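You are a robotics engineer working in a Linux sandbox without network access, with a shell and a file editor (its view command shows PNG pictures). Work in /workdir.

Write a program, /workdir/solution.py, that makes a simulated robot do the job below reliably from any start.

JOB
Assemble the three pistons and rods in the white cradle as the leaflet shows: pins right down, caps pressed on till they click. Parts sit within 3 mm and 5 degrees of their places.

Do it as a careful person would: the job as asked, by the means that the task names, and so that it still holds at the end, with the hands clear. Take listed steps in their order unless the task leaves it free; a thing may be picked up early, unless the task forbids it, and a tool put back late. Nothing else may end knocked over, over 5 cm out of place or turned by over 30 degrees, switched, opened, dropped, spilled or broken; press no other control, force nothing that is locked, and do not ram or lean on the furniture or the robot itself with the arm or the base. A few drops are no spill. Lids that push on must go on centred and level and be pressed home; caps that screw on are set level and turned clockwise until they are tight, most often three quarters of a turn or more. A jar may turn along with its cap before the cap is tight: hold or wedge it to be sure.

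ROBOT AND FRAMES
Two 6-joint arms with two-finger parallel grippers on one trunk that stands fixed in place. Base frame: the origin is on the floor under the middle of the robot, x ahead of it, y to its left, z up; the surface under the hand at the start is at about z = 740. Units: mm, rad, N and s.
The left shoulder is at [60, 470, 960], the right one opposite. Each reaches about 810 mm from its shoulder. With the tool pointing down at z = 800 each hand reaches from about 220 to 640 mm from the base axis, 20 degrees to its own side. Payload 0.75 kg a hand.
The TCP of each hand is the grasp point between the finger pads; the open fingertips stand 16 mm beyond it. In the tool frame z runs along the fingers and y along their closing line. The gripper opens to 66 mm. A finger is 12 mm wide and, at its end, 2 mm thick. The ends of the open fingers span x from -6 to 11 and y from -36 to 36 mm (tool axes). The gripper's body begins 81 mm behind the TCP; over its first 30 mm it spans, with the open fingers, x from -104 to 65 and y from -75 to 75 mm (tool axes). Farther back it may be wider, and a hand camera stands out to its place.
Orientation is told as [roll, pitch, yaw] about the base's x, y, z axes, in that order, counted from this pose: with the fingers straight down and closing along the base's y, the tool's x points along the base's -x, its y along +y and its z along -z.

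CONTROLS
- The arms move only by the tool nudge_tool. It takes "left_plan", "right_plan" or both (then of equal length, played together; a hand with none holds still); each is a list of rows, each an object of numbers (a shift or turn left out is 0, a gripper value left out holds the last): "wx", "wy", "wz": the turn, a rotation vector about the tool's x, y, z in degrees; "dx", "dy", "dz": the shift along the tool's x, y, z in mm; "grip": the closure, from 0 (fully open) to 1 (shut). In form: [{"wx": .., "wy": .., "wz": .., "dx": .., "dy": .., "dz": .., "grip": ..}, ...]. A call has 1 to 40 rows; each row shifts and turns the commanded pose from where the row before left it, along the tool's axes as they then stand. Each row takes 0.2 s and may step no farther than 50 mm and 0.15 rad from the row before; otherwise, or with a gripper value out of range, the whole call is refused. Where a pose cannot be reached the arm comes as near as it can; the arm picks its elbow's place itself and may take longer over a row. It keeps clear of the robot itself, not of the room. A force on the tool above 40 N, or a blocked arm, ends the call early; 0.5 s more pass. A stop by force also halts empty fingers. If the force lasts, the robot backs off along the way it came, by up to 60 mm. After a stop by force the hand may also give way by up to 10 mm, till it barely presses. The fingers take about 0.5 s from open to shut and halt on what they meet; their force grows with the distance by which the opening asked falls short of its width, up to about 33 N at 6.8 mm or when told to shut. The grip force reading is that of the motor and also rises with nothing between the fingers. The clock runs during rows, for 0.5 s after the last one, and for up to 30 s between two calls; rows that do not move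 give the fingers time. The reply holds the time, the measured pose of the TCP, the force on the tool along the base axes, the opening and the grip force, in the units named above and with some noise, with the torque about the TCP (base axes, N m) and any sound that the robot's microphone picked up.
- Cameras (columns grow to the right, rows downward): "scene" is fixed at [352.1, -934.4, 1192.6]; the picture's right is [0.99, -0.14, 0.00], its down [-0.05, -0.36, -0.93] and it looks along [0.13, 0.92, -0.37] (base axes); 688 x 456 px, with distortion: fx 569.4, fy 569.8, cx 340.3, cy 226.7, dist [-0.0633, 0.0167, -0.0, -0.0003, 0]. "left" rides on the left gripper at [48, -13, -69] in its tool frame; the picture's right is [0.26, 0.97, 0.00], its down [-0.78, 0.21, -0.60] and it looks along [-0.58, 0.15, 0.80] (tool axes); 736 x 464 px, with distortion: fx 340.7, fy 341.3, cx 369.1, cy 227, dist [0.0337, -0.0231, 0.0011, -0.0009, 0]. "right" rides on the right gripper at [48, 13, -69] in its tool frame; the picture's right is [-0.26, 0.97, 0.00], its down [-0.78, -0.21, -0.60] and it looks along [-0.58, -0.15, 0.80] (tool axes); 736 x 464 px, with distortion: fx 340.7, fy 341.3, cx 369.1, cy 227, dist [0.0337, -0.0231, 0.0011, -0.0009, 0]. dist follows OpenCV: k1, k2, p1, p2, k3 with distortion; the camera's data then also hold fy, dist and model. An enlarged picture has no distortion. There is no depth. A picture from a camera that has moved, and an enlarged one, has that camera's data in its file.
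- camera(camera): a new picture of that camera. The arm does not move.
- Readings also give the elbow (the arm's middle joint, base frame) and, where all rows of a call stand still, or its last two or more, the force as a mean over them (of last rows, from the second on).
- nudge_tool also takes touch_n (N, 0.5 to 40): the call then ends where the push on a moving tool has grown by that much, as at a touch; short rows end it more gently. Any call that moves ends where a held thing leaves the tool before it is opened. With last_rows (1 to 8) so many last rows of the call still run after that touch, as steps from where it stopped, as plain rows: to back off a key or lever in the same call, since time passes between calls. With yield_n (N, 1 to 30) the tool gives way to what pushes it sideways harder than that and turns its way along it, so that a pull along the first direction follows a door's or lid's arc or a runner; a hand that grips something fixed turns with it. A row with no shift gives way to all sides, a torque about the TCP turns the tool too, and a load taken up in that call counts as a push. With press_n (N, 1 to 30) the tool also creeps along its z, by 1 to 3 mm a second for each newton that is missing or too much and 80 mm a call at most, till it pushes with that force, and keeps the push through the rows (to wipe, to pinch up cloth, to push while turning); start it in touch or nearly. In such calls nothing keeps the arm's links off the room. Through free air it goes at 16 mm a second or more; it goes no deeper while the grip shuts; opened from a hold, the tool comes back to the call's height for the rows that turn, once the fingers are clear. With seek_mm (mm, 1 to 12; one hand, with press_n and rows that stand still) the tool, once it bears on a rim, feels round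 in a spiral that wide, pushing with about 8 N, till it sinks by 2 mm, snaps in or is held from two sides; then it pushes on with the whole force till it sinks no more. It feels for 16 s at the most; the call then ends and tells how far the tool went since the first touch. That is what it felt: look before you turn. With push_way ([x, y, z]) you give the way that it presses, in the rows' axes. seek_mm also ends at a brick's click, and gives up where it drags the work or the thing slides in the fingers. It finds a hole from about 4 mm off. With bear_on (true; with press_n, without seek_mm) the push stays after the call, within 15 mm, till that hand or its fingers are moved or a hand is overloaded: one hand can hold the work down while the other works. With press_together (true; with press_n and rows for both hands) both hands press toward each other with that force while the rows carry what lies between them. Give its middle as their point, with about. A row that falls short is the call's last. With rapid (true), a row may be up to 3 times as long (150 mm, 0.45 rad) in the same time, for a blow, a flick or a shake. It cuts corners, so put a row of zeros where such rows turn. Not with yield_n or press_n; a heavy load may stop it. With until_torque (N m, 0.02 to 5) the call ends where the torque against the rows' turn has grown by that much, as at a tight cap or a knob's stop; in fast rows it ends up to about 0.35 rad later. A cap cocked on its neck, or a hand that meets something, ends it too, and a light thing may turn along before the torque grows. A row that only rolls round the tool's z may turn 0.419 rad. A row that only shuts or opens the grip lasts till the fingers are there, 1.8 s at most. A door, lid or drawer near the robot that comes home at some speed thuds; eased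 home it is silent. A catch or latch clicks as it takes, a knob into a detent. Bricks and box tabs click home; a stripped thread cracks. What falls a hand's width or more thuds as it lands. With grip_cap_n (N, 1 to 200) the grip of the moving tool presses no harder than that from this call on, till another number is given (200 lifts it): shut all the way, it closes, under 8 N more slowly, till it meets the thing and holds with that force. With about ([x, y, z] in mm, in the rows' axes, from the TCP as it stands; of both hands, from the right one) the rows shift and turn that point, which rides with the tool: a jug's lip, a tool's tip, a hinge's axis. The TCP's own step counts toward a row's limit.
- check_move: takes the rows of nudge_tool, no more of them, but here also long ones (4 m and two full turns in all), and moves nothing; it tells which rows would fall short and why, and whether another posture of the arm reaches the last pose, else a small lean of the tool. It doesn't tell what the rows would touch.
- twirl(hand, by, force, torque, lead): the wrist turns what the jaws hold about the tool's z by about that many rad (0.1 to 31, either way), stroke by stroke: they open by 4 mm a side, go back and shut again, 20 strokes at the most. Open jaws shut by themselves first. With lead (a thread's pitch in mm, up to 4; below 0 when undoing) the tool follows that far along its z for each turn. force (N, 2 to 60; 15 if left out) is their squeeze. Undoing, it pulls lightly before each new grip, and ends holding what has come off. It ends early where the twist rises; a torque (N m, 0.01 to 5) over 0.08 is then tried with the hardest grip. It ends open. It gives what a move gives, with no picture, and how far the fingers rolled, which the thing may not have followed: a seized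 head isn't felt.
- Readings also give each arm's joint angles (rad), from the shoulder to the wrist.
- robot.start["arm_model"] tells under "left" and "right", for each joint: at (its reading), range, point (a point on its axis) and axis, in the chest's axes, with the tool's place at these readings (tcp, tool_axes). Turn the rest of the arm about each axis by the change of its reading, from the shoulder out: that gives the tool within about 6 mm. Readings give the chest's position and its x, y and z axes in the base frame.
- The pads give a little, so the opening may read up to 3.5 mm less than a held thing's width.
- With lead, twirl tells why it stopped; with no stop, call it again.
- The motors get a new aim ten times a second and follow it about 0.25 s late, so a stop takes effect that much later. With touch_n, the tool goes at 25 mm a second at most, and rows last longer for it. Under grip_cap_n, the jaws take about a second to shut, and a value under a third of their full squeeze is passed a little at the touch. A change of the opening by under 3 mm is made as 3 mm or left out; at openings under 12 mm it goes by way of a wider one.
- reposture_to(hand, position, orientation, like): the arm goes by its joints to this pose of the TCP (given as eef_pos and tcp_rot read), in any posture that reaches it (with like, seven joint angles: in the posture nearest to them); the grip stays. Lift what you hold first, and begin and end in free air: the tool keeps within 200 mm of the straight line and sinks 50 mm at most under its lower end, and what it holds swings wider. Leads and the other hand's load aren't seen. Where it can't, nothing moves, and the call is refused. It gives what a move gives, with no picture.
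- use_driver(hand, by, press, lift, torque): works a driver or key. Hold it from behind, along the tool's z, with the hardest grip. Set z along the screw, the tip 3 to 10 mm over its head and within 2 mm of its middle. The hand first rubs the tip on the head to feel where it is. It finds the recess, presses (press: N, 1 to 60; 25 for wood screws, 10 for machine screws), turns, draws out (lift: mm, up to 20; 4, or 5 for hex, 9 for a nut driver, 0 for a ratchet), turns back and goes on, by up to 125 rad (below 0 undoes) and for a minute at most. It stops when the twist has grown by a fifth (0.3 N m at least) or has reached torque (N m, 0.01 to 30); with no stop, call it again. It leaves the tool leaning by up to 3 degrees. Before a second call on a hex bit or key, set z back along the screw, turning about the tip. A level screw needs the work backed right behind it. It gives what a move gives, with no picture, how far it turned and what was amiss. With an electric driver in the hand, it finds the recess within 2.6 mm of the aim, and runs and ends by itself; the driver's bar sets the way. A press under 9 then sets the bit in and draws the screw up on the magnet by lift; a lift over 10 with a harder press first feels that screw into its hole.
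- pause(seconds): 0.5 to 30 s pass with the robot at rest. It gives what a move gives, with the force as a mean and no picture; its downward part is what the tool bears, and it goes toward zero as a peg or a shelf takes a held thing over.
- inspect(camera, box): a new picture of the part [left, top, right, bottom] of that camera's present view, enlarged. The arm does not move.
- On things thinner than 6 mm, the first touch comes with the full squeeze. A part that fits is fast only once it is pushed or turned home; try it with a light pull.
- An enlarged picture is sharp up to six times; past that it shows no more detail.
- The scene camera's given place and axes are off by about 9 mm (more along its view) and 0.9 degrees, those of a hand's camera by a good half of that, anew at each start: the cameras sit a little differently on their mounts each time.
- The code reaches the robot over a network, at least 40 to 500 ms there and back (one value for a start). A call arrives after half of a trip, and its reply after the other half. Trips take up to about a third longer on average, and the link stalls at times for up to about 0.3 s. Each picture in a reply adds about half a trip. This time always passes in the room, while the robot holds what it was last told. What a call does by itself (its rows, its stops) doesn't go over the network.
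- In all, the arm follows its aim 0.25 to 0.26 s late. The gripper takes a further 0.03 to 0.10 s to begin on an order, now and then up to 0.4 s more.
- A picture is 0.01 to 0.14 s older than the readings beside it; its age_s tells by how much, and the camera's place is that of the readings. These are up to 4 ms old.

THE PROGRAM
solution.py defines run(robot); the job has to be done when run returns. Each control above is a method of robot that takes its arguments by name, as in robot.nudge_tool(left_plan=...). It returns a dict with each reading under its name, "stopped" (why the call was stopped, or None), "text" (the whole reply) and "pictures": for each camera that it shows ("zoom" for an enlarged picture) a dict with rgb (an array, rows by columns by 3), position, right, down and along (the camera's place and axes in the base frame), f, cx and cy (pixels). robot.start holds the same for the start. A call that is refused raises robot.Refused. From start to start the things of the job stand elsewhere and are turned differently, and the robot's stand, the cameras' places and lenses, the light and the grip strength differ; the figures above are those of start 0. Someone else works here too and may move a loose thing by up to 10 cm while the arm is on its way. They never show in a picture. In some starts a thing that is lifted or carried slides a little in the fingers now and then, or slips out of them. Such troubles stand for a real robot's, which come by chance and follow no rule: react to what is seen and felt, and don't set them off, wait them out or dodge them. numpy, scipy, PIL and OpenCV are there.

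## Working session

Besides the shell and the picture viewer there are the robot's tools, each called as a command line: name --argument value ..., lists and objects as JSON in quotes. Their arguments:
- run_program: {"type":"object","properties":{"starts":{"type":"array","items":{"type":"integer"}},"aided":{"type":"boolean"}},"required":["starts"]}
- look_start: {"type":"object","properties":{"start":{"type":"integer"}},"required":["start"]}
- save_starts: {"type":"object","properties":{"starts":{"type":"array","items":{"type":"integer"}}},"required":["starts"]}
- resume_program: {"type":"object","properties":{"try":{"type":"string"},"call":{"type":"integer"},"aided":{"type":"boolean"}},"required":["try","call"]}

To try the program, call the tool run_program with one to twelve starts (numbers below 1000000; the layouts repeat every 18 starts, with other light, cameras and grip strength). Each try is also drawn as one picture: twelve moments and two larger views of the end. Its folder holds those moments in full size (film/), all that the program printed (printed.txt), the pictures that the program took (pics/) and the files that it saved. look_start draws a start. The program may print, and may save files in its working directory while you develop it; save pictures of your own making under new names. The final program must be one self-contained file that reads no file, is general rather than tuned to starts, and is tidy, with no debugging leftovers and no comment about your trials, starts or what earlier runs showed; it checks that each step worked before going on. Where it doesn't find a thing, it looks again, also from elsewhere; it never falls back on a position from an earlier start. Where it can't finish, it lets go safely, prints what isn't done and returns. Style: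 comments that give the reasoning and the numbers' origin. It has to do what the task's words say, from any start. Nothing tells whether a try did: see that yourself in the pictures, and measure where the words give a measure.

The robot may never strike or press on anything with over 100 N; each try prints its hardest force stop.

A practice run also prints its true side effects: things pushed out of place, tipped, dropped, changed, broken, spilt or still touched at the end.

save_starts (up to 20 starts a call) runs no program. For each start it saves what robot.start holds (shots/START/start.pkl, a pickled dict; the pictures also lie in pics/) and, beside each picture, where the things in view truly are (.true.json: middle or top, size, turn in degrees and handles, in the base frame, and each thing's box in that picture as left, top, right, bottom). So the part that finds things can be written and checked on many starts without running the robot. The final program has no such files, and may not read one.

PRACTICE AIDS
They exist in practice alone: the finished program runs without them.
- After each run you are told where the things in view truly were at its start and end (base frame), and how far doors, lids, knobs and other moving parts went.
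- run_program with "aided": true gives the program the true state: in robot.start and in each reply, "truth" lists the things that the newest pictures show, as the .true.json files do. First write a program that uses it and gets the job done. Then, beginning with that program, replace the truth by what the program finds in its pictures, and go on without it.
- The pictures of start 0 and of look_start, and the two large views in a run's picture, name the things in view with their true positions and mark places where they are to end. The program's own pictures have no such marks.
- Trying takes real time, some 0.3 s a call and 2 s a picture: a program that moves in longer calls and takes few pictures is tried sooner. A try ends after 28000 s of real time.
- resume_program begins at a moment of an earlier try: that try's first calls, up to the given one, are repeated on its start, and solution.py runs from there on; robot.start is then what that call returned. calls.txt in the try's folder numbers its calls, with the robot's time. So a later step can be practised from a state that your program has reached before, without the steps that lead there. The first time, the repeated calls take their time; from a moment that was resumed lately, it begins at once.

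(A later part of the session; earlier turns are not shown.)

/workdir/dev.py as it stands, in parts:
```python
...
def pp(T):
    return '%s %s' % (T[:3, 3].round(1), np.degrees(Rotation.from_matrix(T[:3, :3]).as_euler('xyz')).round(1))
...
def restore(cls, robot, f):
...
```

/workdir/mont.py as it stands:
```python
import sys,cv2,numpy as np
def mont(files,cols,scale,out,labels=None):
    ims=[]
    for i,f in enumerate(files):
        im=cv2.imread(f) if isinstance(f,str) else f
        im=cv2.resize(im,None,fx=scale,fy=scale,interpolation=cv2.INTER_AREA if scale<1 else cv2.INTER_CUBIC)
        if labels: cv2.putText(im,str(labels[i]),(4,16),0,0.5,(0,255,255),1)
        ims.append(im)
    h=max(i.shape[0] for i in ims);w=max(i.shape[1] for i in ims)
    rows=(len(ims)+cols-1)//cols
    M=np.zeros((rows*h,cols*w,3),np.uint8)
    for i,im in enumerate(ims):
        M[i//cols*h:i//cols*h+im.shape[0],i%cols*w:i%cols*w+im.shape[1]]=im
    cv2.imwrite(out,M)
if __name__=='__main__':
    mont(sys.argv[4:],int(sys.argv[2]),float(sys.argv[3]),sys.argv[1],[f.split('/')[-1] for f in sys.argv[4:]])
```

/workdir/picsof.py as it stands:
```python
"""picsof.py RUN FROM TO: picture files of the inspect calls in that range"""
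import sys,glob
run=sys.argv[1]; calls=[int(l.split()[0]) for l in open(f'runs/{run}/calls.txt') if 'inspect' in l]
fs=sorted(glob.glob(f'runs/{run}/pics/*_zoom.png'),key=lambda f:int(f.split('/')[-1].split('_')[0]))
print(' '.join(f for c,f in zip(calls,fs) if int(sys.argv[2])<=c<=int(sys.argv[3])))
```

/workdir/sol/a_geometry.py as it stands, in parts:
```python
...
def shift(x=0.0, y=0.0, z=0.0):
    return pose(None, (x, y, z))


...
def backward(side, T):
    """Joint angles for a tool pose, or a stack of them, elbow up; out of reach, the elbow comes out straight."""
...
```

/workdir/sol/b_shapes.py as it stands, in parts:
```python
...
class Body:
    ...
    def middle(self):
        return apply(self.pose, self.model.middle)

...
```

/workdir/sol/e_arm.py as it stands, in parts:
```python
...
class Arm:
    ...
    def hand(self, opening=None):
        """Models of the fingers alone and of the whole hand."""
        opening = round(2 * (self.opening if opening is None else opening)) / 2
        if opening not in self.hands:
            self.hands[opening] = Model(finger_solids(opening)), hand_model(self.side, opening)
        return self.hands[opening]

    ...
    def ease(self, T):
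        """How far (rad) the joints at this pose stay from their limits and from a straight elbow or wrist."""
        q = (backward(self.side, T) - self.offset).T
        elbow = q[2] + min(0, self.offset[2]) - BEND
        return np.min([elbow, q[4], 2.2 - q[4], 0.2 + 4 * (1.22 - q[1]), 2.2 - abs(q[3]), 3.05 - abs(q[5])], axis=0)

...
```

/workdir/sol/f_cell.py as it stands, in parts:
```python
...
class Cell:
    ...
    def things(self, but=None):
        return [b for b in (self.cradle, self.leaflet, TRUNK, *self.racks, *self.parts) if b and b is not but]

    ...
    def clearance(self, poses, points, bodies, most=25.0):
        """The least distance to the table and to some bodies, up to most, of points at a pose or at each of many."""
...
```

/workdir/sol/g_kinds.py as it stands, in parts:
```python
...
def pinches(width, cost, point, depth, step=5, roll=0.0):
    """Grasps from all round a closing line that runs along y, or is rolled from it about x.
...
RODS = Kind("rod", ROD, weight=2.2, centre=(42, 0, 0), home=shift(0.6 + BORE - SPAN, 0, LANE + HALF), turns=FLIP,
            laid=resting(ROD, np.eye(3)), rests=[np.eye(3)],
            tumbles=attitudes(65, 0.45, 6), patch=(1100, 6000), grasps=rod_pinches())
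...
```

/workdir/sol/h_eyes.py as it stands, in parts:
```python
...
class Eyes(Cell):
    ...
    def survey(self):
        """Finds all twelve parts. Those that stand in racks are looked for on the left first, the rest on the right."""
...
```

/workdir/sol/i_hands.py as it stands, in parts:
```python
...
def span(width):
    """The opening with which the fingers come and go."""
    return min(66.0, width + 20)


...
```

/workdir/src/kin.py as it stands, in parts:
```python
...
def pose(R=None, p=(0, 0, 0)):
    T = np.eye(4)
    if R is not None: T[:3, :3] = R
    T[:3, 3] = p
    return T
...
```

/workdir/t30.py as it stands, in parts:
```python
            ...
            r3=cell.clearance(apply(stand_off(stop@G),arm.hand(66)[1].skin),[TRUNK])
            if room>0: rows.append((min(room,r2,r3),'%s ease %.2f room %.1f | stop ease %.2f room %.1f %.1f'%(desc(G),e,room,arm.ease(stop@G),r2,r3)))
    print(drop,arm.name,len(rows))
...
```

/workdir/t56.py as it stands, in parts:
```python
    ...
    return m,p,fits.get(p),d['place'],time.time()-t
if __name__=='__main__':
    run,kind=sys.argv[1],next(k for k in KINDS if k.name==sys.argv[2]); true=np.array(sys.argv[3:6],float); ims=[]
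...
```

run_program --starts '[214,215,216,217,218,219,220,221,222,223,226,227]'

```text
start 214: the program ran to its end; ended at 1298 s after 989 calls; force stops 0; side effects: none; picture: runs/077_start214/film.png
truly, at the start (base frame, mm): piston middle [618.0, 362.0, 779.0], turned -90.0 degrees; connecting rod middle [669.0, -225.0, 748.0], turned -82.0 degrees; gudgeon pin middle [485.0, 298.0, 763.0], turned -90.0 degrees; piston middle [619.0, 272.0, 779.0], turned -90.0 degrees; connecting rod middle [593.0, -320.0, 748.0], turned -90.0 degrees; gudgeon pin middle [485.0, 250.0, 763.0], turned -90.0 degrees; piston middle [620.0, 182.0, 779.0], turned -90.0 degrees; connecting rod middle [638.0, -424.0, 748.0], turned -95.0 degrees; gudgeon pin middle [486.0, 202.0, 763.0], turned -90.0 degrees; big-end cap middle [343.0, -102.0, 748.0], turned -122.0 degrees; big-end cap middle [402.0, -197.0, 748.0], turned -113.0 degrees; big-end cap middle [477.0, -424.0, 748.0], turned -107.0 degrees
truly, at the end (base frame, mm): piston middle [643.0, -117.0, 779.0], turned -90.0 degrees; connecting rod middle [581.0, 60.0, 778.0], turned -89.0 degrees; gudgeon pin middle [639.0, -28.0, 780.0], turned -168.0 degrees; piston middle [642.0, 61.0, 779.0], turned -90.0 degrees; connecting rod middle [582.0, -118.0, 778.0], turned -90.0 degrees; gudgeon pin middle [639.0, -117.0, 780.0], turned -76.0 degrees; piston middle [642.0, -28.0, 779.0], turned -90.0 degrees; connecting rod middle [581.0, -28.0, 778.0], turned -90.0 degrees; gudgeon pin middle [638.0, 61.0, 780.0], turned -128.0 degrees; big-end cap middle [522.0, 60.0, 779.0], turned -89.0 degrees; big-end cap middle [523.0, -118.0, 779.0], turned -90.0 degrees; big-end cap middle [522.0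, -28.0, 779.0], turned -90.0 degrees
All twelve parts were seen to sit, and each cap clicked.

start 215: the program ran to its end; ended at 5838 s after 2129 calls; force stops 0; side effects: none; picture: runs/077_start215/film.png
truly, at the start (base frame, mm): piston middle [608.0, 348.0, 779.0], turned -90.0 degrees; connecting rod middle [641.0, -241.0, 748.0], turned -71.0 degrees; gudgeon pin middle [474.0, 287.0, 763.0], turned -90.0 degrees; piston middle [608.0, 258.0, 779.0], turned -90.0 degrees; connecting rod middle [594.0, -349.0, 748.0], turned -84.0 degrees; gudgeon pin middle [474.0, 239.0, 763.0], turned -90.0 degrees; piston middle [608.0, 168.0, 779.0], turned -90.0 degrees; connecting rod middle [692.0, -456.0, 748.0], turned -79.0 degrees; gudgeon pin middle [474.0, 191.0, 763.0], turned -90.0 degrees; big-end cap middle [388.0, -219.0, 748.0], turned -63.0 degrees; big-end cap middle [462.0, -297.0, 748.0], turned -117.0 degrees; big-end cap middle [387.0, -373.0, 748.0], turned -81.0 degrees
truly, at the end (base frame, mm): piston middle [629.0, -131.0, 779.0], turned -90.0 degrees; connecting rod middle [566.0, 48.0, 778.0], turned -90.0 degrees; gudgeon pin middle [630.0, -38.0, 812.0], turned -145.0 degrees; piston middle [627.0, 48.0, 779.0], turned -90.0 degrees; connecting rod middle [567.0, -131.0, 778.0], turned -90.0 degrees; gudgeon pin middle [625.0, -131.0, 780.0], turned -54.0 degrees; piston middle [629.0, -41.0, 779.0], turned -90.0 degrees; connecting rod middle [565.0, -41.0, 778.0], turned -90.0 degrees; gudgeon pin middle [623.0, 48.0, 780.0], turned -135.0 degrees; big-end cap middle [388.0, -219.0, 748.0], turned -63.0 degrees; big-end cap middle [462.0, -297.0, 748.0], turned -117.0 degrees; big-end cap middle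 [387.0, -373.0, 748.0], turned -81.0 degrees
Stopped: gave up on a pin: the pin needs another grasp.
Not done: middle pin, left cap, right cap, middle cap.

start 216: the program ran to its end; ended at 1621 s after 1172 calls; force stops 0; side effects: none; picture: runs/077_start216/film.png
truly, at the start (base frame, mm): piston middle [571.0, 422.0, 779.0], turned -83.0 degrees; connecting rod middle [641.0, -169.0, 748.0], turned -83.0 degrees; gudgeon pin middle [445.0, 344.0, 763.0], turned -83.0 degrees; piston middle [582.0, 332.0, 779.0], turned -83.0 degrees; connecting rod middle [696.0, -252.0, 748.0], turned -97.0 degrees; gudgeon pin middle [451.0, 296.0, 763.0], turned -83.0 degrees; piston middle [593.0, 243.0, 779.0], turned -83.0 degrees; connecting rod middle [640.0, -375.0, 748.0], turned -62.0 degrees; gudgeon pin middle [457.0, 249.0, 763.0], turned -83.0 degrees; big-end cap middle [388.0, -166.0, 748.0], turned -94.0 degrees; big-end cap middle [579.0, -249.0, 748.0], turned -90.0 degrees; big-end cap middle [518.0, -374.0, 748.0], turned -107.0 degrees
truly, at the end (base frame, mm): piston middle [650.0, -52.0, 779.0], turned -83.0 degrees; connecting rod middle [567.0, 118.0, 778.0], turned -83.0 degrees; gudgeon pin middle [635.0, 38.0, 780.0], turned -3.0 degrees; piston middle [628.0, 126.0, 779.0], turned -83.0 degrees; connecting rod middle [589.0, -59.0, 778.0], turned -83.0 degrees; gudgeon pin middle [646.0, -52.0, 780.0], turned 176.0 degrees; piston middle [639.0, 38.0, 779.0], turned -83.0 degrees; connecting rod middle [578.0, 30.0, 778.0], turned -83.0 degrees; gudgeon pin middle [624.0, 125.0, 780.0], turned 18.0 degrees; big-end cap middle [509.0, 111.0, 779.0], turned -83.0 degrees; big-end cap middle [530.0, -66.0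, 779.0], turned -83.0 degrees; big-end cap middle [520.0, 22.0, 779.0], turned -83.0 degrees
All twelve parts were seen to sit, and each cap clicked.

start 217: the program ran to its end; ended at 1257 s after 984 calls; force stops 0; side effects: none; picture: runs/077_start217/film.png
truly, at the start (base frame, mm): piston middle [609.0, 351.0, 779.0], turned -89.0 degrees; connecting rod middle [646.0, -235.0, 748.0], turned -85.0 degrees; gudgeon pin middle [476.0, 286.0, 763.0], turned -89.0 degrees; piston middle [611.0, 261.0, 779.0], turned -89.0 degrees; connecting rod middle [598.0, -333.0, 748.0], turned -97.0 degrees; gudgeon pin middle [477.0, 238.0, 763.0], turned -89.0 degrees; piston middle [613.0, 171.0, 779.0], turned -89.0 degrees; connecting rod middle [584.0, -414.0, 748.0], turned -89.0 degrees; gudgeon pin middle [479.0, 190.0, 763.0], turned -89.0 degrees; big-end cap middle [453.0, -233.0, 748.0], turned -110.0 degrees; big-end cap middle [529.0, -244.0, 748.0], turned -100.0 degrees; big-end cap middle [374.0, -412.0, 748.0], turned -72.0 degrees
truly, at the end (base frame, mm): piston middle [642.0, -128.0, 779.0], turned -89.0 degrees; connecting rod middle [576.0, 49.0, 778.0], turned -88.0 degrees; gudgeon pin middle [636.0, -38.0, 780.0], turned -101.0 degrees; piston middle [637.0, 52.0, 779.0], turned -89.0 degrees; connecting rod middle [581.0, -129.0, 778.0], turned -89.0 degrees; gudgeon pin middle [638.0, -128.0, 780.0], turned 34.0 degrees; piston middle [640.0, -38.0, 779.0], turned -89.0 degrees; connecting rod middle [579.0, -39.0, 778.0], turned -89.0 degrees; gudgeon pin middle [634.0, 51.0, 780.0], turned -1.0 degrees; big-end cap middle [517.0, 48.0, 779.0], turned -88.0 degrees; big-end cap middle [522.0, -130.0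, 779.0], turned -89.0 degrees; big-end cap middle [520.0, -40.0, 779.0], turned -89.0 degrees
All twelve parts were seen to sit, and each cap clicked.

start 218: the program ran to its end; ended at 1782 s after 1065 calls; force stops 0; side effects: none; picture: runs/077_start218/film.png
truly, at the start (base frame, mm): piston middle [604.0, 352.0, 779.0], turned -88.0 degrees; connecting rod middle [605.0, -254.0, 748.0], turned -88.0 degrees; gudgeon pin middle [472.0, 286.0, 763.0], turned -88.0 degrees; piston middle [607.0, 262.0, 779.0], turned -88.0 degrees; connecting rod middle [659.0, -334.0, 748.0], turned -79.0 degrees; gudgeon pin middle [473.0, 238.0, 763.0], turned -88.0 degrees; piston middle [610.0, 172.0, 779.0], turned -88.0 degrees; connecting rod middle [696.0, -438.0, 748.0], turned -106.0 degrees; gudgeon pin middle [475.0, 190.0, 763.0], turned -88.0 degrees; big-end cap middle [430.0, -273.0, 748.0], turned -82.0 degrees; big-end cap middle [375.0, -311.0, 748.0], turned -72.0 degrees; big-end cap middle [546.0, -431.0, 748.0], turned -92.0 degrees
truly, at the end (base frame, mm): piston middle [641.0, -126.0, 779.0], turned -88.0 degrees; connecting rod middle [574.0, 50.0, 778.0], turned -88.0 degrees; gudgeon pin middle [634.0, -36.0, 780.0], turned 27.0 degrees; piston middle [635.0, 52.0, 779.0], turned -88.0 degrees; connecting rod middle [580.0, -128.0, 778.0], turned -88.0 degrees; gudgeon pin middle [637.0, -126.0, 780.0], turned -167.0 degrees; piston middle [638.0, -36.0, 779.0], turned -88.0 degrees; connecting rod middle [577.0, -38.0, 778.0], turned -88.0 degrees; gudgeon pin middle [631.0, 52.0, 780.0], turned -121.0 degrees; big-end cap middle [515.0, 48.0, 779.0], turned -88.0 degrees; big-end cap middle [521.0, -130.0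, 779.0], turned -88.0 degrees; big-end cap middle [518.0, -40.0, 779.0], turned -88.0 degrees
All twelve parts were seen to sit, and each cap clicked.

start 219: the program ran to its end; ended at 1076 s after 946 calls; force stops 0; side effects: none; picture: runs/077_start219/film.png
truly, at the start (base frame, mm): piston middle [580.0, 373.0, 779.0], turned -86.0 degrees; connecting rod middle [625.0, -225.0, 748.0], turned -91.0 degrees; gudgeon pin middle [452.0, 301.0, 763.0], turned -86.0 degrees; piston middle [587.0, 283.0, 779.0], turned -86.0 degrees; connecting rod middle [678.0, -309.0, 748.0], turned -85.0 degrees; gudgeon pin middle [455.0, 253.0, 763.0], turned -86.0 degrees; piston middle [594.0, 193.0, 779.0], turned -86.0 degrees; connecting rod middle [671.0, -435.0, 748.0], turned -83.0 degrees; gudgeon pin middle [459.0, 205.0, 763.0], turned -86.0 degrees; big-end cap middle [474.0, -212.0, 748.0], turned -97.0 degrees; big-end cap middle [411.0, -297.0, 748.0], turned -93.0 degrees; big-end cap middle [531.0, -323.0, 748.0], turned -67.0 degrees; leaflet middle [814.0, 87.0, 873.0], turned -88.0 degrees
truly, at the end (base frame, mm): piston middle [638.0, -104.0, 779.0], turned -86.0 degrees; connecting rod middle [564.0, 70.0, 778.0], turned -86.0 degrees; gudgeon pin middle [628.0, -15.0, 780.0], turned 173.0 degrees; piston middle [625.0, 74.0, 779.0], turned -86.0 degrees; connecting rod middle [578.0, -110.0, 778.0], turned -85.0 degrees; gudgeon pin middle [635.0, -105.0, 780.0], turned -77.0 degrees; piston middle [631.0, -15.0, 779.0], turned -86.0 degrees; connecting rod middle [571.0, -20.0, 778.0], turned -86.0 degrees; gudgeon pin middle [621.0, 74.0, 780.0], turned -118.0 degrees; big-end cap middle [505.0, 65.0, 779.0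], turned -86.0 degrees; big-end cap middle [519.0, -114.0, 779.0], turned -85.0 degrees; big-end cap middle [512.0, -25.0, 779.0], turned -86.0 degrees
All twelve parts were seen to sit, and each cap clicked.

start 220: the program ran to its end; ended at 1218 s after 997 calls; force stops 0; side effects: none; picture: runs/077_start220/film.png
truly, at the start (base frame, mm): piston middle [594.0, 374.0, 779.0], turned -85.0 degrees; connecting rod middle [689.0, -226.0, 748.0], turned -84.0 degrees; gudgeon pin middle [465.0, 301.0, 763.0], turned -85.0 degrees; piston middle [601.0, 284.0, 779.0], turned -85.0 degrees; connecting rod middle [634.0, -316.0, 748.0], turned -90.0 degrees; gudgeon pin middle [469.0, 253.0, 763.0], turned -85.0 degrees; piston middle [609.0, 194.0, 779.0], turned -85.0 degrees; connecting rod middle [665.0, -447.0, 748.0], turned -89.0 degrees; gudgeon pin middle [473.0, 205.0, 763.0], turned -85.0 degrees; big-end cap middle [400.0, -168.0, 748.0], turned -108.0 degrees; big-end cap middle [515.0, -319.0, 748.0], turned -51.0 degrees; big-end cap middle [459.0, -318.0, 748.0], turned -83.0 degrees
truly, at the end (base frame, mm): piston middle [655.0, -102.0, 779.0], turned -85.0 degrees; connecting rod middle [579.0, 71.0, 778.0], turned -85.0 degrees; gudgeon pin middle [644.0, -13.0, 780.0], turned -52.0 degrees; piston middle [640.0, 76.0, 779.0], turned -85.0 degrees; connecting rod middle [594.0, -107.0, 778.0], turned -85.0 degrees; piston middle [647.0, -12.0, 779.0], turned -85.0 degrees; connecting rod middle [586.0, -17.0, 778.0], turned -85.0 degrees; gudgeon pin middle [636.0, 76.0, 780.0], turned 14.0 degrees; big-end cap middle [520.0, 65.0, 779.0], turned -85.0 degrees; big-end cap middle [528.0, -22.0, 779.0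], turned -85.0 degrees; big-end cap middle [535.0, -112.0, 779.0], turned -85.0 degrees
All twelve parts were seen to sit, and each cap clicked.

start 221: the program ran to its end; ended at 1484 s after 959 calls; force stops 0; side effects: none; picture: runs/077_start221/film.png
truly, at the start (base frame, mm): piston middle [596.0, 361.0, 779.0], turned -88.0 degrees; connecting rod middle [596.0, -248.0, 748.0], turned -83.0 degrees; gudgeon pin middle [464.0, 294.0, 763.0], turned -88.0 degrees; piston middle [599.0, 271.0, 779.0], turned -88.0 degrees; connecting rod middle [643.0, -334.0, 748.0], turned -85.0 degrees; gudgeon pin middle [466.0, 246.0, 763.0], turned -88.0 degrees; piston middle [603.0, 182.0, 779.0], turned -88.0 degrees; connecting rod middle [664.0, -430.0, 748.0], turned -81.0 degrees; gudgeon pin middle [468.0, 198.0, 763.0], turned -88.0 degrees; big-end cap middle [392.0, -117.0, 748.0], turned -100.0 degrees; big-end cap middle [524.0, -364.0, 748.0], turned -89.0 degrees; big-end cap middle [393.0, -335.0, 748.0], turned -73.0 degrees
truly, at the end (base frame, mm): piston middle [635.0, -117.0, 779.0], turned -88.0 degrees; connecting rod middle [568.0, 59.0, 778.0], turned -88.0 degrees; gudgeon pin middle [628.0, -28.0, 780.0], turned 172.0 degrees; piston middle [629.0, 62.0, 779.0], turned -88.0 degrees; connecting rod middle [574.0, -119.0, 778.0], turned -88.0 degrees; gudgeon pin middle [632.0, -117.0, 780.0], turned 149.0 degrees; piston middle [632.0, -28.0, 779.0], turned -88.0 degrees; connecting rod middle [571.0, -30.0, 778.0], turned -89.0 degrees; gudgeon pin middle [625.0, 62.0, 780.0], turned 9.0 degrees; big-end cap middle [509.0, 57.0, 779.0], turned -88.0 degrees; big-end cap middle [512.0, -31.0, 779.0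], turned -89.0 degrees; big-end cap middle [515.0, -121.0, 779.0], turned -88.0 degrees
All twelve parts were seen to sit, and each cap clicked.

start 222: the program ran to its end; ended at 1266 s after 901 calls; force stops 0; side effects: none; picture: runs/077_start222/film.png
truly, at the start (base frame, mm): piston middle [576.0, 402.0, 779.0], turned -84.0 degrees; connecting rod middle [643.0, -179.0, 748.0], turned -81.0 degrees; gudgeon pin middle [450.0, 326.0, 763.0], turned -84.0 degrees; piston middle [586.0, 312.0, 779.0], turned -84.0 degrees; connecting rod middle [676.0, -282.0, 748.0], turned -79.0 degrees; gudgeon pin middle [455.0, 278.0, 763.0], turned -84.0 degrees; piston middle [595.0, 223.0, 779.0], turned -84.0 degrees; connecting rod middle [698.0, -376.0, 748.0], turned -82.0 degrees; gudgeon pin middle [460.0, 230.0, 763.0], turned -84.0 degrees; big-end cap middle [440.0, -172.0, 748.0], turned -56.0 degrees; big-end cap middle [504.0, -207.0, 748.0], turned -63.0 degrees; big-end cap middle [397.0, -329.0, 748.0], turned -44.0 degrees
truly, at the end (base frame, mm): piston middle [648.0, -74.0, 779.0], turned -84.0 degrees; connecting rod middle [568.0, 98.0, 778.0], turned -84.0 degrees; gudgeon pin middle [634.0, 16.0, 780.0], turned -167.0 degrees; piston middle [629.0, 105.0, 779.0], turned -84.0 degrees; connecting rod middle [587.0, -81.0, 778.0], turned -84.0 degrees; gudgeon pin middle [644.0, -75.0, 780.0], turned 175.0 degrees; piston middle [638.0, 17.0, 779.0], turned -84.0 degrees; connecting rod middle [577.0, 10.0, 778.0], turned -84.0 degrees; gudgeon pin middle [625.0, 104.0, 780.0], turned -111.0 degrees; big-end cap middle [509.0, 92.0, 779.0], turned -84.0 degrees; big-end cap middle [528.0, -87.0, 779.0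], turned -84.0 degrees; big-end cap middle [519.0, 4.0, 779.0], turned -84.0 degrees
All twelve parts were seen to sit, and each cap clicked.

start 223: the program ran to its end; ended at 1218 s after 1131 calls; force stops 0; side effects: none; picture: runs/077_start223/film.png
truly, at the start (base frame, mm): piston middle [579.0, 385.0, 779.0], turned -86.0 degrees; connecting rod middle [602.0, -220.0, 748.0], turned -83.0 degrees; gudgeon pin middle [451.0, 313.0, 763.0], turned -86.0 degrees; piston middle [586.0, 295.0, 779.0], turned -86.0 degrees; connecting rod middle [606.0, -307.0, 748.0], turned -77.0 degrees; gudgeon pin middle [454.0, 265.0, 763.0], turned -86.0 degrees; piston middle [593.0, 206.0, 779.0], turned -86.0 degrees; connecting rod middle [602.0, -438.0, 748.0], turned -112.0 degrees; gudgeon pin middle [458.0, 217.0, 763.0], turned -86.0 degrees; big-end cap middle [373.0, -192.0, 748.0], turned -90.0 degrees; big-end cap middle [485.0, -303.0, 748.0], turned -95.0 degrees; big-end cap middle [407.0, -377.0, 748.0], turned -48.0 degrees
truly, at the end (base frame, mm): piston middle [636.0, -91.0, 779.0], turned -86.0 degrees; connecting rod middle [562.0, 83.0, 778.0], turned -86.0 degrees; gudgeon pin middle [626.0, -1.0, 780.0], turned -168.0 degrees; piston middle [623.0, 87.0, 779.0], turned -86.0 degrees; connecting rod middle [576.0, -96.0, 778.0], turned -85.0 degrees; gudgeon pin middle [633.0, -91.0, 780.0], turned 166.0 degrees; piston middle [630.0, -1.0, 779.0], turned -86.0 degrees; connecting rod middle [569.0, -6.0, 778.0], turned -85.0 degrees; gudgeon pin middle [619.0, 87.0, 780.0], turned 16.0 degrees; big-end cap middle [503.0, 78.0, 779.0], turned -86.0 degrees; big-end cap middle [517.0, -101.0, 779.0], turned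 -85.0 degrees; big-end cap middle [510.0, -10.0, 779.0], turned -85.0 degrees
All twelve parts were seen to sit, and each cap clicked.

start 226: the program ran to its end; ended at 1381 s after 1006 calls; force stops 0; side effects: none; picture: runs/077_start226/film.png
truly, at the start (base frame, mm): piston middle [578.0, 402.0, 779.0], turned -84.0 degrees; connecting rod middle [607.0, -187.0, 748.0], turned -84.0 degrees; gudgeon pin middle [451.0, 328.0, 763.0], turned -84.0 degrees; piston middle [587.0, 313.0, 779.0], turned -84.0 degrees; connecting rod middle [676.0, -263.0, 748.0], turned -75.0 degrees; gudgeon pin middle [455.0, 280.0, 763.0], turned -84.0 degrees; piston middle [595.0, 223.0, 779.0], turned -84.0 degrees; connecting rod middle [633.0, -403.0, 748.0], turned -120.0 degrees; gudgeon pin middle [460.0, 232.0, 763.0], turned -84.0 degrees; big-end cap middle [394.0, -94.0, 748.0], turned -74.0 degrees; big-end cap middle [437.0, -275.0, 748.0], turned -59.0 degrees; big-end cap middle [501.0, -288.0, 748.0], turned -55.0 degrees
truly, at the end (base frame, mm): piston middle [645.0, -72.0, 779.0], turned -84.0 degrees; connecting rod middle [567.0, 99.0, 778.0], turned -84.0 degrees; gudgeon pin middle [633.0, 16.0, 780.0], turned 24.0 degrees; piston middle [628.0, 105.0, 779.0], turned -84.0 degrees; connecting rod middle [585.0, -78.0, 778.0], turned -85.0 degrees; gudgeon pin middle [642.0, -73.0, 780.0], turned 156.0 degrees; piston middle [637.0, 16.0, 779.0], turned -84.0 degrees; connecting rod middle [576.0, 11.0, 778.0], turned -85.0 degrees; gudgeon pin middle [625.0, 105.0, 780.0], turned 39.0 degrees; big-end cap middle [509.0, 93.0, 779.0], turned -84.0 degrees; big-end cap middle [526.0, -84.0, 779.0], turned -85.0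 degrees; big-end cap middle [517.0, 6.0, 779.0], turned -85.0 degrees
All twelve parts were seen to sit, and each cap clicked.

start 227: the program ran to its end; ended at 490 s after 354 calls; force stops 0; side effects: none; picture: runs/077_start227/film.png
truly, at the start (base frame, mm): piston middle [627.0, 345.0, 779.0], turned -90.0 degrees; connecting rod middle [674.0, -246.0, 748.0], turned -80.0 degrees; gudgeon pin middle [492.0, 285.0, 763.0], turned -90.0 degrees; piston middle [626.0, 255.0, 779.0], turned -90.0 degrees; connecting rod middle [595.0, -347.0, 748.0], turned -87.0 degrees; gudgeon pin middle [492.0, 237.0, 763.0], turned -90.0 degrees; piston middle [625.0, 165.0, 779.0], turned -90.0 degrees; connecting rod middle [583.0, -432.0, 748.0], turned -87.0 degrees; gudgeon pin middle [491.0, 189.0, 763.0], turned -90.0 degrees; big-end cap middle [411.0, -244.0, 748.0], turned -78.0 degrees; big-end cap middle [418.0, -360.0, 748.0], turned -67.0 degrees; big-end cap middle [468.0, -465.0, 748.0], turned -71.0 degrees
truly, at the end (base frame, mm): piston middle [642.0, -134.0, 779.0], turned -91.0 degrees; connecting rod middle [761.0, -252.0, 748.0], turned -81.0 degrees; gudgeon pin middle [492.0, 285.0, 763.0], turned -90.0 degrees; piston middle [644.0, 46.0, 779.0], turned -90.0 degrees; connecting rod middle [595.0, -347.0, 748.0], turned -87.0 degrees; gudgeon pin middle [492.0, 237.0, 763.0], turned -90.0 degrees; piston middle [644.0, -44.0, 779.0], turned -90.0 degrees; connecting rod middle [583.0, -432.0, 748.0], turned -87.0 degrees; gudgeon pin middle [491.0, 189.0, 763.0], turned -90.0 degrees; big-end cap middle [411.0, -244.0, 748.0], turned -78.0 degrees; big-end cap middle [418.0, -360.0, 748.0], turned -67.0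 degrees; big-end cap middle [468.0, -465.0, 748.0], turned -71.0 degrees
Stopped: gave up on a rod: no hand can take the rod where it lies.
Not done: left rod, right rod, middle rod, left pin, right pin, middle pin, left cap, right cap, middle cap.
```

```bash
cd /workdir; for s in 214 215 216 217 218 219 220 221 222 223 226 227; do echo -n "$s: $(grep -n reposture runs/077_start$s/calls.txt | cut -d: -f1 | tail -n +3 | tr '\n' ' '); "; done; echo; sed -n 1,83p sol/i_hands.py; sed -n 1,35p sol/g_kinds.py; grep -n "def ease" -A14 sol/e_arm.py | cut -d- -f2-
```

```text
214: ; 215: 673 ; 216: 139 160 190 ; 217: ; 218: ; 219: 163 ; 220: 254 ; 221: ; 222: ; 223: ; 226: ; 227: ; 
# ---------------------------------------------------------------------------------------------- taking and putting down

def span(width):
    """The opening with which the fingers come and go."""
    return min(66.0, width + 20)


def stand_off(T):
    """Back from a grasp to where the part shows clear of the fingers, and these pass over it."""
    return shift(z=max(0, 38 + 60 * T[2, 2])) @ T @ shift(z=-60)


class Hands(Eyes):
    """Chooses grasps and moves parts about. A part often needs both arms, as neither reaches the whole table."""

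    def lane(self, lane):
        return self.cradle.pose @ shift(y=lane * PITCH)

    def marks(self, arm, part, at, grasps):
        """From 0 to 1, for each like-looking turn of a part at a pose and for each grasp.

        They are 0 below 0.2 rad to spare at the joints, there or on the way in and out, and nearly full from 0.45 rad
        and with 4 mm of room round the hand. A pose in which the hand has missed the part counts for less, so that
        the next attempt has another view and grip.
        """
        holds, widths, _ = (np.array(column) for column in zip(*grasps))
        tools = (at @ part.kind.turns[:, None] @ holds).reshape(-1, 4, 4)
        passing = np.minimum(arm.ease(shift(z=35) @ tools), arm.ease(tools @ shift(z=-60)))
        ease = np.minimum(arm.ease(tools), passing + 0.05) * (tools[:, 2, 2] < -0.2)
        marks = (ease > 0.2) * (0.92 * np.minimum(ease / 0.45, 1) + 0.1 * np.minimum(ease, 0.8))
        for T in part.missed:
            marks *= 1 - 0.3 * (np.linalg.norm((tools - T)[:, :3] * (100, 100, 100, 0.5), axis=(1, 2)) < 40)
        # Where a part seems to lie below the table, the arm's reckoning is off by that much, and so is the table.
        tools = shift(z=max(0, TABLE - apply(at, part.model.skin)[:, 2].min())) @ tools
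        for width in set(widths):
            skin, those = arm.hand(span(width))[1].skin, (marks > 0) & (np.resize(widths, len(marks)) == width)
            if those.any():
                room = np.minimum(self.clearance(tools[those], skin, self.things(but=part), 4),
                                  self.clearance(tools[those], skin[skin[:, 2] < -110] - (0, 0, 60), [TRUNK], 4))
                marks[those] *= np.maximum(room, 0) / 4
        return marks.reshape(-1, len(grasps))

    def best_turn(self, arm, part, at, G, width):
        """Marks for one grasp on a part at a pose, and the like-looking pose that gets them."""
        marks = self.marks(arm, part, at, [(G, width, 0)])
        return marks.max(), at @ part.kind.turns[marks.argmax()]

    def stops(self, part, all_ways=False):
        """Free places within reach of both arms: the near end of the middle lane, and the table before the cradle.

        To turn a part over, it may be set down in all ways, in the middle of the table or nearer to where it is.
        """
        def free(T):
            skin = apply(shift(z=15) @ T, part.model.skin)
            return all(b.distance(skin, 25).min() > 14 for b in self.parts if b is not part)

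        rest, radius = part.kind.rests[0], part.model.radius
        lane = self.cradle.pose @ shift(-158 + part.model.middle[0] - part.model.skin[:, 0].min(), 0, LANE)
        sites = [self.cradle.pose @ shift(x - radius, y) for x in (-190, -250) for y in (0, 70, -70, 200, -200)]
        sites = [T for T in sites if free(T @ rest)]
        if not all_ways:
            return [T @ rest for T in [lane] * int(free(lane @ rest)) + sites][:2]
        sites = sites[:1] + sorted(sites[1:], key=lambda T: abs(T[1, 3] - 250 * np.sign(part.middle[1])))[:1]
        return [T @ pose(rz(a)) @ rest for T in sites for rest in part.kind.rests for a in np.arange(8) * np.pi / 4]

    def plan(self, part, goals, stops):
        """The first leg of the best way to one of some goals (pose, cost), as (worth, arm, grasp, pose to bring it to).

        A way's worth is the product of its grasps' marks at both their ends; each stop on it costs a third.
        """
        grasps = part.kind.grasps
        poses = [T for T, _ in goals] + [T for T in stops if distance(T, part.pose) > 15]
        marks = np.array([[self.marks(arm, part, T, grasps).max(0) for arm in self.arms] for T in [part.pose, *poses]])
        here, there = marks[0], marks[1:]
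        legs = there * [1 - cost for _, _, cost in grasps]
        worth = np.array([1.0 - cost for _, cost in goals] + [0] * (len(poses) - len(goals)))
        for _ in range(4):
            holding = (legs * worth[:, None, None]).max(0)
            worth[len(goals):] = (there * holding).max((1, 2))[len(goals):] * 2 / 3
        ways = here * legs * worth[:, None, None]
        n, a, g = np.unravel_index(ways.argmax(), ways.shape)
        return ways.max(), self.arms[a], grasps[g], poses[n]

# ----------------------------------------------------------------------------------------------- the four kinds of part

FLIP = [np.eye(3), rx(np.pi)]
QUARTER = np.pi / 2


def pinches(width, cost, point, depth, step=5, roll=0.0):
    """Grasps from all round a closing line that runs along y, or is rolled from it about x.

    A grasp is the tool's pose in the part's axes, the width between the fingers and a cost. The fingers' ends go
    past the point by depth: as they toe in, they hold a round thing only if they reach beyond its widest line.
    """
    for angle in np.radians(np.arange(-180, 180, step)):
        yield pose(rx(roll) @ lean(0, angle), point) @ shift(-TIP[0], 0, depth - TIP[2]), width, cost


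def piston_pinches():
    """Across the skirt or the crown, with the camera on either side; the nearer the centre of mass, the better."""
    for spin, x, roll, depth in itertools.product((0, np.pi), (6, 16, 30, 43), (-0.26, -0.13, 0, 0.13, 0.26), (7, 4)):
        cost = abs(x - 34) / 200 + abs(roll) / 3 + (7 - depth) / 40
        for G, width, _ in pinches(58, cost, (x, 0, 0), depth, 4, roll):
            yield G @ pose(rz(spin)), width, cost
    for roll in np.radians(np.arange(0, 360, 15)):      # only the crown is round all the way
        if abs(np.sin(roll)) > 0.3:
            yield from pinches(58, 0.25, (42, 0, 0), 5, 10, roll)


def pin_pinches():
    """By the upper end. A pin that has rolled up against something can only be taken between its two ends."""
    for depth, cost in ((5, 0), (1.5, 0.2)):
        yield from (grasp for grasp in pinches(15, cost, (0, 0, 13), depth) if grasp[0][2, 2] < -0.3)
    for roll in (0, -0.25, 0.25):
        yield next(pinches(38, 0.3 + abs(roll), (0, 0, 0), 2, roll=QUARTER + roll))


68:    def ease(self, T):
        """How far (rad) the joints at this pose stay from their limits and from a straight elbow or wrist."""
        q = (backward(self.side, T) - self.offset).T
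        elbow = q[2] + min(0, self.offset[2]) - BEND
        return np.min([elbow, q[4], 2.2 - q[4], 0.2 + 4 * (1.22 - q[1]), 2.2 - abs(q[3]), 3.05 - abs(q[5])], axis=0)

    # ----------------------------------------------------------------------------------------------------------- moving

    def take_up(self):
        """Sets the commanded pose outright to where the arm is; rows are only steps from it."""
        self.aim = self.read_joints() - self.sag
        self.way[:] = 0
        T = forward(self.side, self.aim)
        turn = Rotation.from_matrix(T[:3, :3] @ DOWN).as_euler("xyz")
        self.cell.call("reposture_to", hand=self.name, position=T[:3, 3].tolist(), orientation=turn.tolist())
```

```bash
cd /workdir && sed -n 280,354p runs/077_start227/calls.txt | sed 's/ s nudge_tool/n/; s/ s inspect/I/' | tr '\n' ';' | cut -c1-900; python3 mont.py /tmp/m.png 5 0.35 $(python3 picsof.py 077_start227 296 320 | tr ' ' '\n' | tail -10)
```

```text
280 405.6n;281 406.4n;282 407.3n;283 408.2n;284 409.0n;285 409.9n;286 410.8n;287 411.6n;288 412.5n;289 414.0n;290 416.3n;291 416.5I;292 422.6n;293 422.7I;294 424.1n;295 425.0n;296 425.8n;297 426.7n;298 427.6n;299 428.4n;300 429.3n;301 430.1n;302 431.0n;303 431.9n;304 432.8n;305 433.9n;306 436.0n;307 436.1I;308 436.3I;309 439.9n;310 440.1I;311 442.7n;312 442.8I;313 450.0n;314 450.1I;315 450.4I;316 452.8n;317 453.0I;318 454.6n;319 454.7I;320 456.3n;321 456.5I;322 458.1n;323 458.3I;324 459.9n;325 460.0I;326 461.6n;327 461.8I;328 463.3n;329 463.5I;330 465.1n;331 465.2I;332 466.8n;333 467.0I;334 468.7n;335 468.8I;336 470.4n;337 470.6I;338 472.2n;339 472.4I;340 474.0n;341 474.1I;342 475.8n;343 475.9I;344 477.6n;345 477.8I;346 479.4n;347 479.6I;348 481.2n;349 481.4I;350 483.1n;351 483.2I;352 484.8n;353 485.0I;354 489.8n;
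```

View /tmp/m.png

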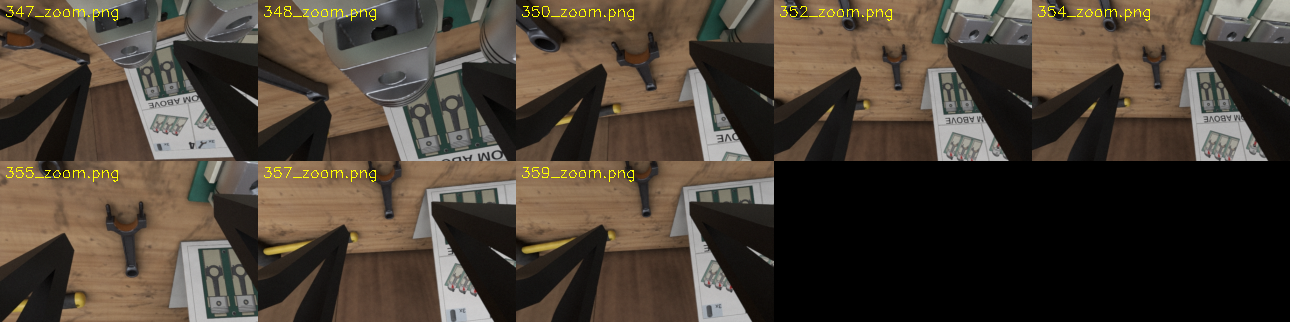

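```bash
cd /workdir && cat sol/[a-y]_*.py dev.py > soldev.py && cat > t60.py <<'E'
from soldev import *; import soldev as S
class R: start={}
S.log=lambda *a:None
import glob
job=restore(Job,R,glob.glob('runs/069_start209/ck_*survey.pkl')[0])
rod=max((p for p in job.parts if p.kind is RODS),key=lambda p:p.middle[0]); base=rod.pose; rod.pose=shift(87,-6)@base; arm=job.arms[1]
if __name__=='__main__':
    print(pp(rod.pose),arm.offset)
    for x,w,d in ((41,19,2),(7,55,0),(3,55,-2),(-15,47,2)):
        for G,_,_ in pinches(w,0,(x,0,0),d):
            T=rod.pose@G; l=np.degrees(np.arctan2(G[0,2],-G[2,2]))
            if 29<l<71: print(x,round(l),'ease %.2f'%arm.ease(T),(backward(-1,T)-arm.offset),'room',job.clearance(T[None],arm.hand(span(w))[1].skin,job.things(but=rod),8))
E
python3 t60.py; grep -n "^ROD\b\|^ROD,\|^ROD =" -A5 sol/c_models.py | cut -c1-170; grep -n "def half_bearing" -A12 sol/c_models.py | cut -d- -f2-; grep -n "def clearance" -A58 sol/f_cell.py | cut -d- -f2-
```

```text
[ 717.  -257.7  747.4] [-0. -0. 10.] [-0.02 -0.   -0.    0.06 -0.01  0.02]
41 30 ease -0.60 [ 0.34  1.42  0.2  -0.15  1.02  0.16] room [-1.89]
41 35 ease -0.67 [ 0.35  1.44  0.2  -0.17  0.92  0.18] room [-1.85]
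41 40 ease -0.21 [ 0.35  1.32  0.47 -0.22  0.68  0.23] room [-1.8]
41 45 ease 0.14 [ 0.35  1.24  0.69 -0.32  0.46  0.33] room [-1.57]
41 50 ease 0.30 [ 0.36  1.2   0.82 -0.51  0.3   0.53] room [-1.39]
41 55 ease 0.18 [ 0.36  1.18  0.91 -1.    0.18  1.02] room [-1.98]
41 60 ease 0.17 [ 0.36  1.17  0.98 -1.95  0.17  1.96] room [-1.52]
41 65 ease -0.30 [ 0.37  1.18  1.03 -2.5   0.26  2.51] room [-5.88]
41 70 ease -0.51 [ 0.37  1.2   1.05 -2.71  0.37  2.72] room [-14.14]
7 30 ease 0.16 [ 0.35  1.23  0.58 -0.17  0.83  0.19] room [-1.62]
7 35 ease 0.50 [ 0.36  1.14  0.79 -0.22  0.62  0.25] room [-1.94]
7 40 ease 0.45 [ 0.36  1.09  0.93 -0.31  0.45  0.34] room [-1.62]
7 45 ease 0.30 [ 0.36  1.07  1.04 -0.5   0.3   0.53] room [-1.84]
7 50 ease 0.18 [ 0.37  1.05  1.12 -0.98  0.18  1.  ] room [-1.98]
7 55 ease 0.16 [ 0.37  1.05  1.19 -1.93  0.16  1.96] room [-1.94]
7 60 ease -0.29 [ 0.38  1.06  1.24 -2.49  0.26  2.52] room [-1.8]
7 65 ease -0.51 [ 0.38  1.07  1.27 -2.71  0.38  2.74] room [-5.05]
7 70 ease -0.61 [ 0.38  1.1   1.29 -2.81  0.5   2.84] room [-13.48]
3 30 ease 0.32 [ 0.35  1.19  0.66 -0.17  0.79  0.2 ] room [-1.72]
3 35 ease 0.60 [ 0.36  1.11  0.84 -0.23  0.6   0.26] room [-1.96]
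3 40 ease 0.43 [ 0.36  1.07  0.98 -0.33  0.43  0.36] room [-1.85]
3 45 ease 0.28 [ 0.37  1.04  1.08 -0.54  0.28  0.57] room [-1.98]
3 50 ease 0.17 [ 0.37  1.03  1.16 -1.07  0.17  1.11] room [-1.9]
3 55 ease 0.17 [ 0.37  1.03  1.23 -2.03  0.17  2.07] room [-1.96]
3 60 ease -0.33 [ 0.38  1.04  1.28 -2.53  0.27  2.57] room [-1.85]
3 65 ease -0.53 [ 0.38  1.06  1.31 -2.73  0.4   2.76] room [-4.21]
3 70 ease -0.62 [ 0.38  1.08  1.33 -2.82  0.52  2.86] room [-12.8]
-15 30 ease 0.65 [ 0.36  1.1   0.84 -0.19  0.69  0.22] room [-1.81]
-15 35 ease 0.52 [ 0.36  1.05  0.99 -0.26  0.52  0.29] room [-1.99]
-15 40 ease 0.36 [ 0.37  1.02  1.1  -0.39  0.36  0.42] room [-1.82]
-15 45 ease 0.23 [ 0.37  1.    1.19 -0.68  0.23  0.71] room [-1.81]
-15 50 ease 0.15 [ 0.38  0.99  1.26 -1.43  0.15  1.47] room [-1.74]
-15 55 ease -0.08 [ 0.38  0.99  1.32 -2.28  0.2   2.32] room [-1.99]
-15 60 ease -0.42 [ 0.38  1.01  1.36 -2.62  0.32  2.66] room [-1.62]
-15 65 ease -0.57 [ 0.39  1.03  1.39 -2.77  0.44  2.81] room [-5.91]
-15 70 ease -0.64 [ 0.39  1.06  1.41 -2.84  0.57  2.88] room [-14.17]
54:def half_bearing(boss):
    """Half of the big end with its shell; x from the split face into the metal."""
    end = np.degrees(np.arcsin(boss / 23.5))
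    iron = np.r_[[(27.25, 0), (27.25, boss)], arc(23.5, end, 180 - end, 11), [(-27.25, boss), (-27.25, 0)],
                 arc(16.7, 180, 0, 15)]
    shell = np.r_[arc(16.7, 0, 180, 15), arc(15.5, 180, 0, 15)]
    return [prism(iron[:, ::-1], 2, -8.1, 8.1, IRON), prism(shell[:, ::-1], 2, -HALF, HALF, COPPER)]


def rod_model():
    """x from the split face to the eye."""
    shank = prism([(19, -10.1), (SPAN - 10, -7.2), (SPAN - 10, 7.2), (19, 10.1)], 2, -5.4, 5.4, IRON)
    eye = lathe([(11.6, -8), (11.6, 8), (8.2, 8), (8.2, -8)], 2, IRON, (SPAN, 0), 24, True)
67:    def clearance(self, poses, points, bodies, most=25.0):
        """The least distance to the table and to some bodies, up to most, of points at a pose or at each of many."""
        P = points @ np.swapaxes(poses[..., :3, :3], -1, -2) + poses[..., None, :3, 3]
        least, lo, hi = np.minimum(most, P[..., 2] - TABLE), P.reshape(-1, 3).min(0), P.reshape(-1, 3).max(0)
        for body in bodies:
            skin = apply(body.pose, body.model.skin)
            first, last = skin.min(0) - most - 3, skin.max(0) + most + 3
            if (first < hi).all() and (last > lo).all():
                near = P[..., 2] < last[2]
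                for axis in (0, 1):
                    near &= (P[..., axis] > first[axis]) & (P[..., axis] < last[axis])
                least[near] = np.minimum(least[near], body.distance(P[near], most))
        return least.min(-1)

    def swept(self, arm, path, bodies):
        """The clearance of hand and load at each joint vector of a path."""
        points = arm.hand()[1].skin
        if arm.load:
            points = np.r_[points, apply(arm.hold, arm.load.model.skin)]
        return self.clearance(np.array([forward(arm.side, q) for q in path]), points, bodies)

    def routes(self, arm, goal):
        """Ways to a pose: up, across and down again, from the lowest to the highest."""
        for height in (0, 70, 100, 130, 170, 220):
            A, B = (shift(z=max(0, TABLE + height - T[2, 3])) @ T for T in (arm.tool, goal))
            if min(arm.ease(A), arm.ease(B)) < min(0.15, arm.ease(arm.tool), arm.ease(goal)) - 0.01:
                continue
            qa, qb = backward(arm.side, A), backward(arm.side, B)
            across = np.linspace(qa, qb, int(np.abs(qb - qa).max() / 0.03) + 2)
            yield arm.line(arm.tool, A) + list(across[1:]) + arm.line(B, goal)

    def cross(self, arm, goal):
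        """Takes a hand to a pose by the lowest way that keeps 18 mm clear, which is twice what the tool strays."""
        things, ways = self.things(but=arm.load), []
        for path in self.routes(arm, goal):
            room = self.swept(arm, path, things)
            # Near both ends the way only has to lead away from whatever is close there.
            rise = 2.0 * np.arange(len(path))
            lack = (np.minimum(18, np.minimum(room[0] + rise, room[-1] + rise[::-1]) - 2) - room).max()
            if room.min() > min(room[0], room[-1], 8) - 2:
                ways.append((lack + 0.5 * len(ways), path))
            if lack <= 0:
                break
        if not ways:
            raise Trouble(f"no free way for the {arm.name} hand")
        arm.follow(min(ways, key=lambda w: w[0])[1], 25 if arm.load else 36)

    def park(self, arm):
        """Hand up and out to its own side."""
        goal = pose(lean(-0.3 * arm.side, 0), (340, 400 * arm.side, 960))
        if np.linalg.norm(arm.tool[:3, 3] - goal[:3, 3]) > 30:
            self.cross(arm, goal)

    def travel(self, arm, goal):
        """Only one arm works at a time, so that the two can't meet."""
        self.park(self.other(arm))
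        self.cross(arm, goal)

    def face(self, arm, target, turn=0.0, tilt=0.15, away=260):
```

```bash
cd /workdir && sed -n 660,800p runs/077_start215/calls.txt | awk '{t=$2; d=t-p; p=t; c=substr($4,1,1); if (c!="n"||d>1.3) printf "%s%s(%.0f) ", $1,c,d}'; python3 mont.py /tmp/m.png 7 0.3 $(python3 picsof.py 077_start215 668 790 | tr ' ' '\n' | head -42)
```

```text
660i(984) 661i(0) 662n(4) 668i(0) 669i(0) 670i(0) 671n(1) 673r(1) 675n(2) 676i(0) 677i(0) 678n(6) 679i(0) 680n(3) 681i(0) 682i(0) 683i(1) 684n(3) 685i(0) 686i(0) 687i(1) 688n(2) 689i(0) 690n(6) 691i(0) 692i(1) 693i(6) 694n(6) 695i(0) 696i(0) 697i(5) 698n(10) 699n(5) 700i(0) 701i(1) 702i(5) 703n(10) 704n(4) 705i(0) 706n(2) 707i(0) 708i(1) 709n(9) 710n(6) 711i(0) 712i(1) 713i(6) 714n(11) 715n(4) 716i(0) 717i(1) 718n(10) 719n(5) 720i(0) 721i(1) 722i(6) 723i(6) 724n(10) 725n(5) 726i(0) 727i(1) 728i(5) 729n(8) 730i(0) 731i(1) 732n(7) 733i(0) 734i(1) 735i(7) 736n(7) 737i(0) 738i(0) 739n(10) 740n(5) 741i(0) 742i(1) 743i(6) 744n(10) 745n(4) 746i(0) 747n(2) 748i(0) 749i(1) 750n(9) 751n(6) 752i(0) 753i(1) 754i(6) 755i(6) 756n(11) 757n(4) 758i(0) 759i(1) 760n(9) 761n(5) 762i(0) 763i(1) 764i(5) 765i(6) 766n(9) 767n(5) 768i(0) 769i(0) 770i(4) 771n(8) 772i(0) 773i(1) 774n(9) 775n(5) 776i(0) 777n(6) 778n(4) 779i(0) 780n(4) 781n(5) 782i(0) 783i(1) 784n(10) 785n(5) 786i(0) 787i(0) 788n(10) 789n(4) 790i(0) 791i(1) 792n(10) 793n(3) 794i(0) 795n(2) 796i(0) 797n(4) 798i(0) 799n(3) 800i(0) 
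```

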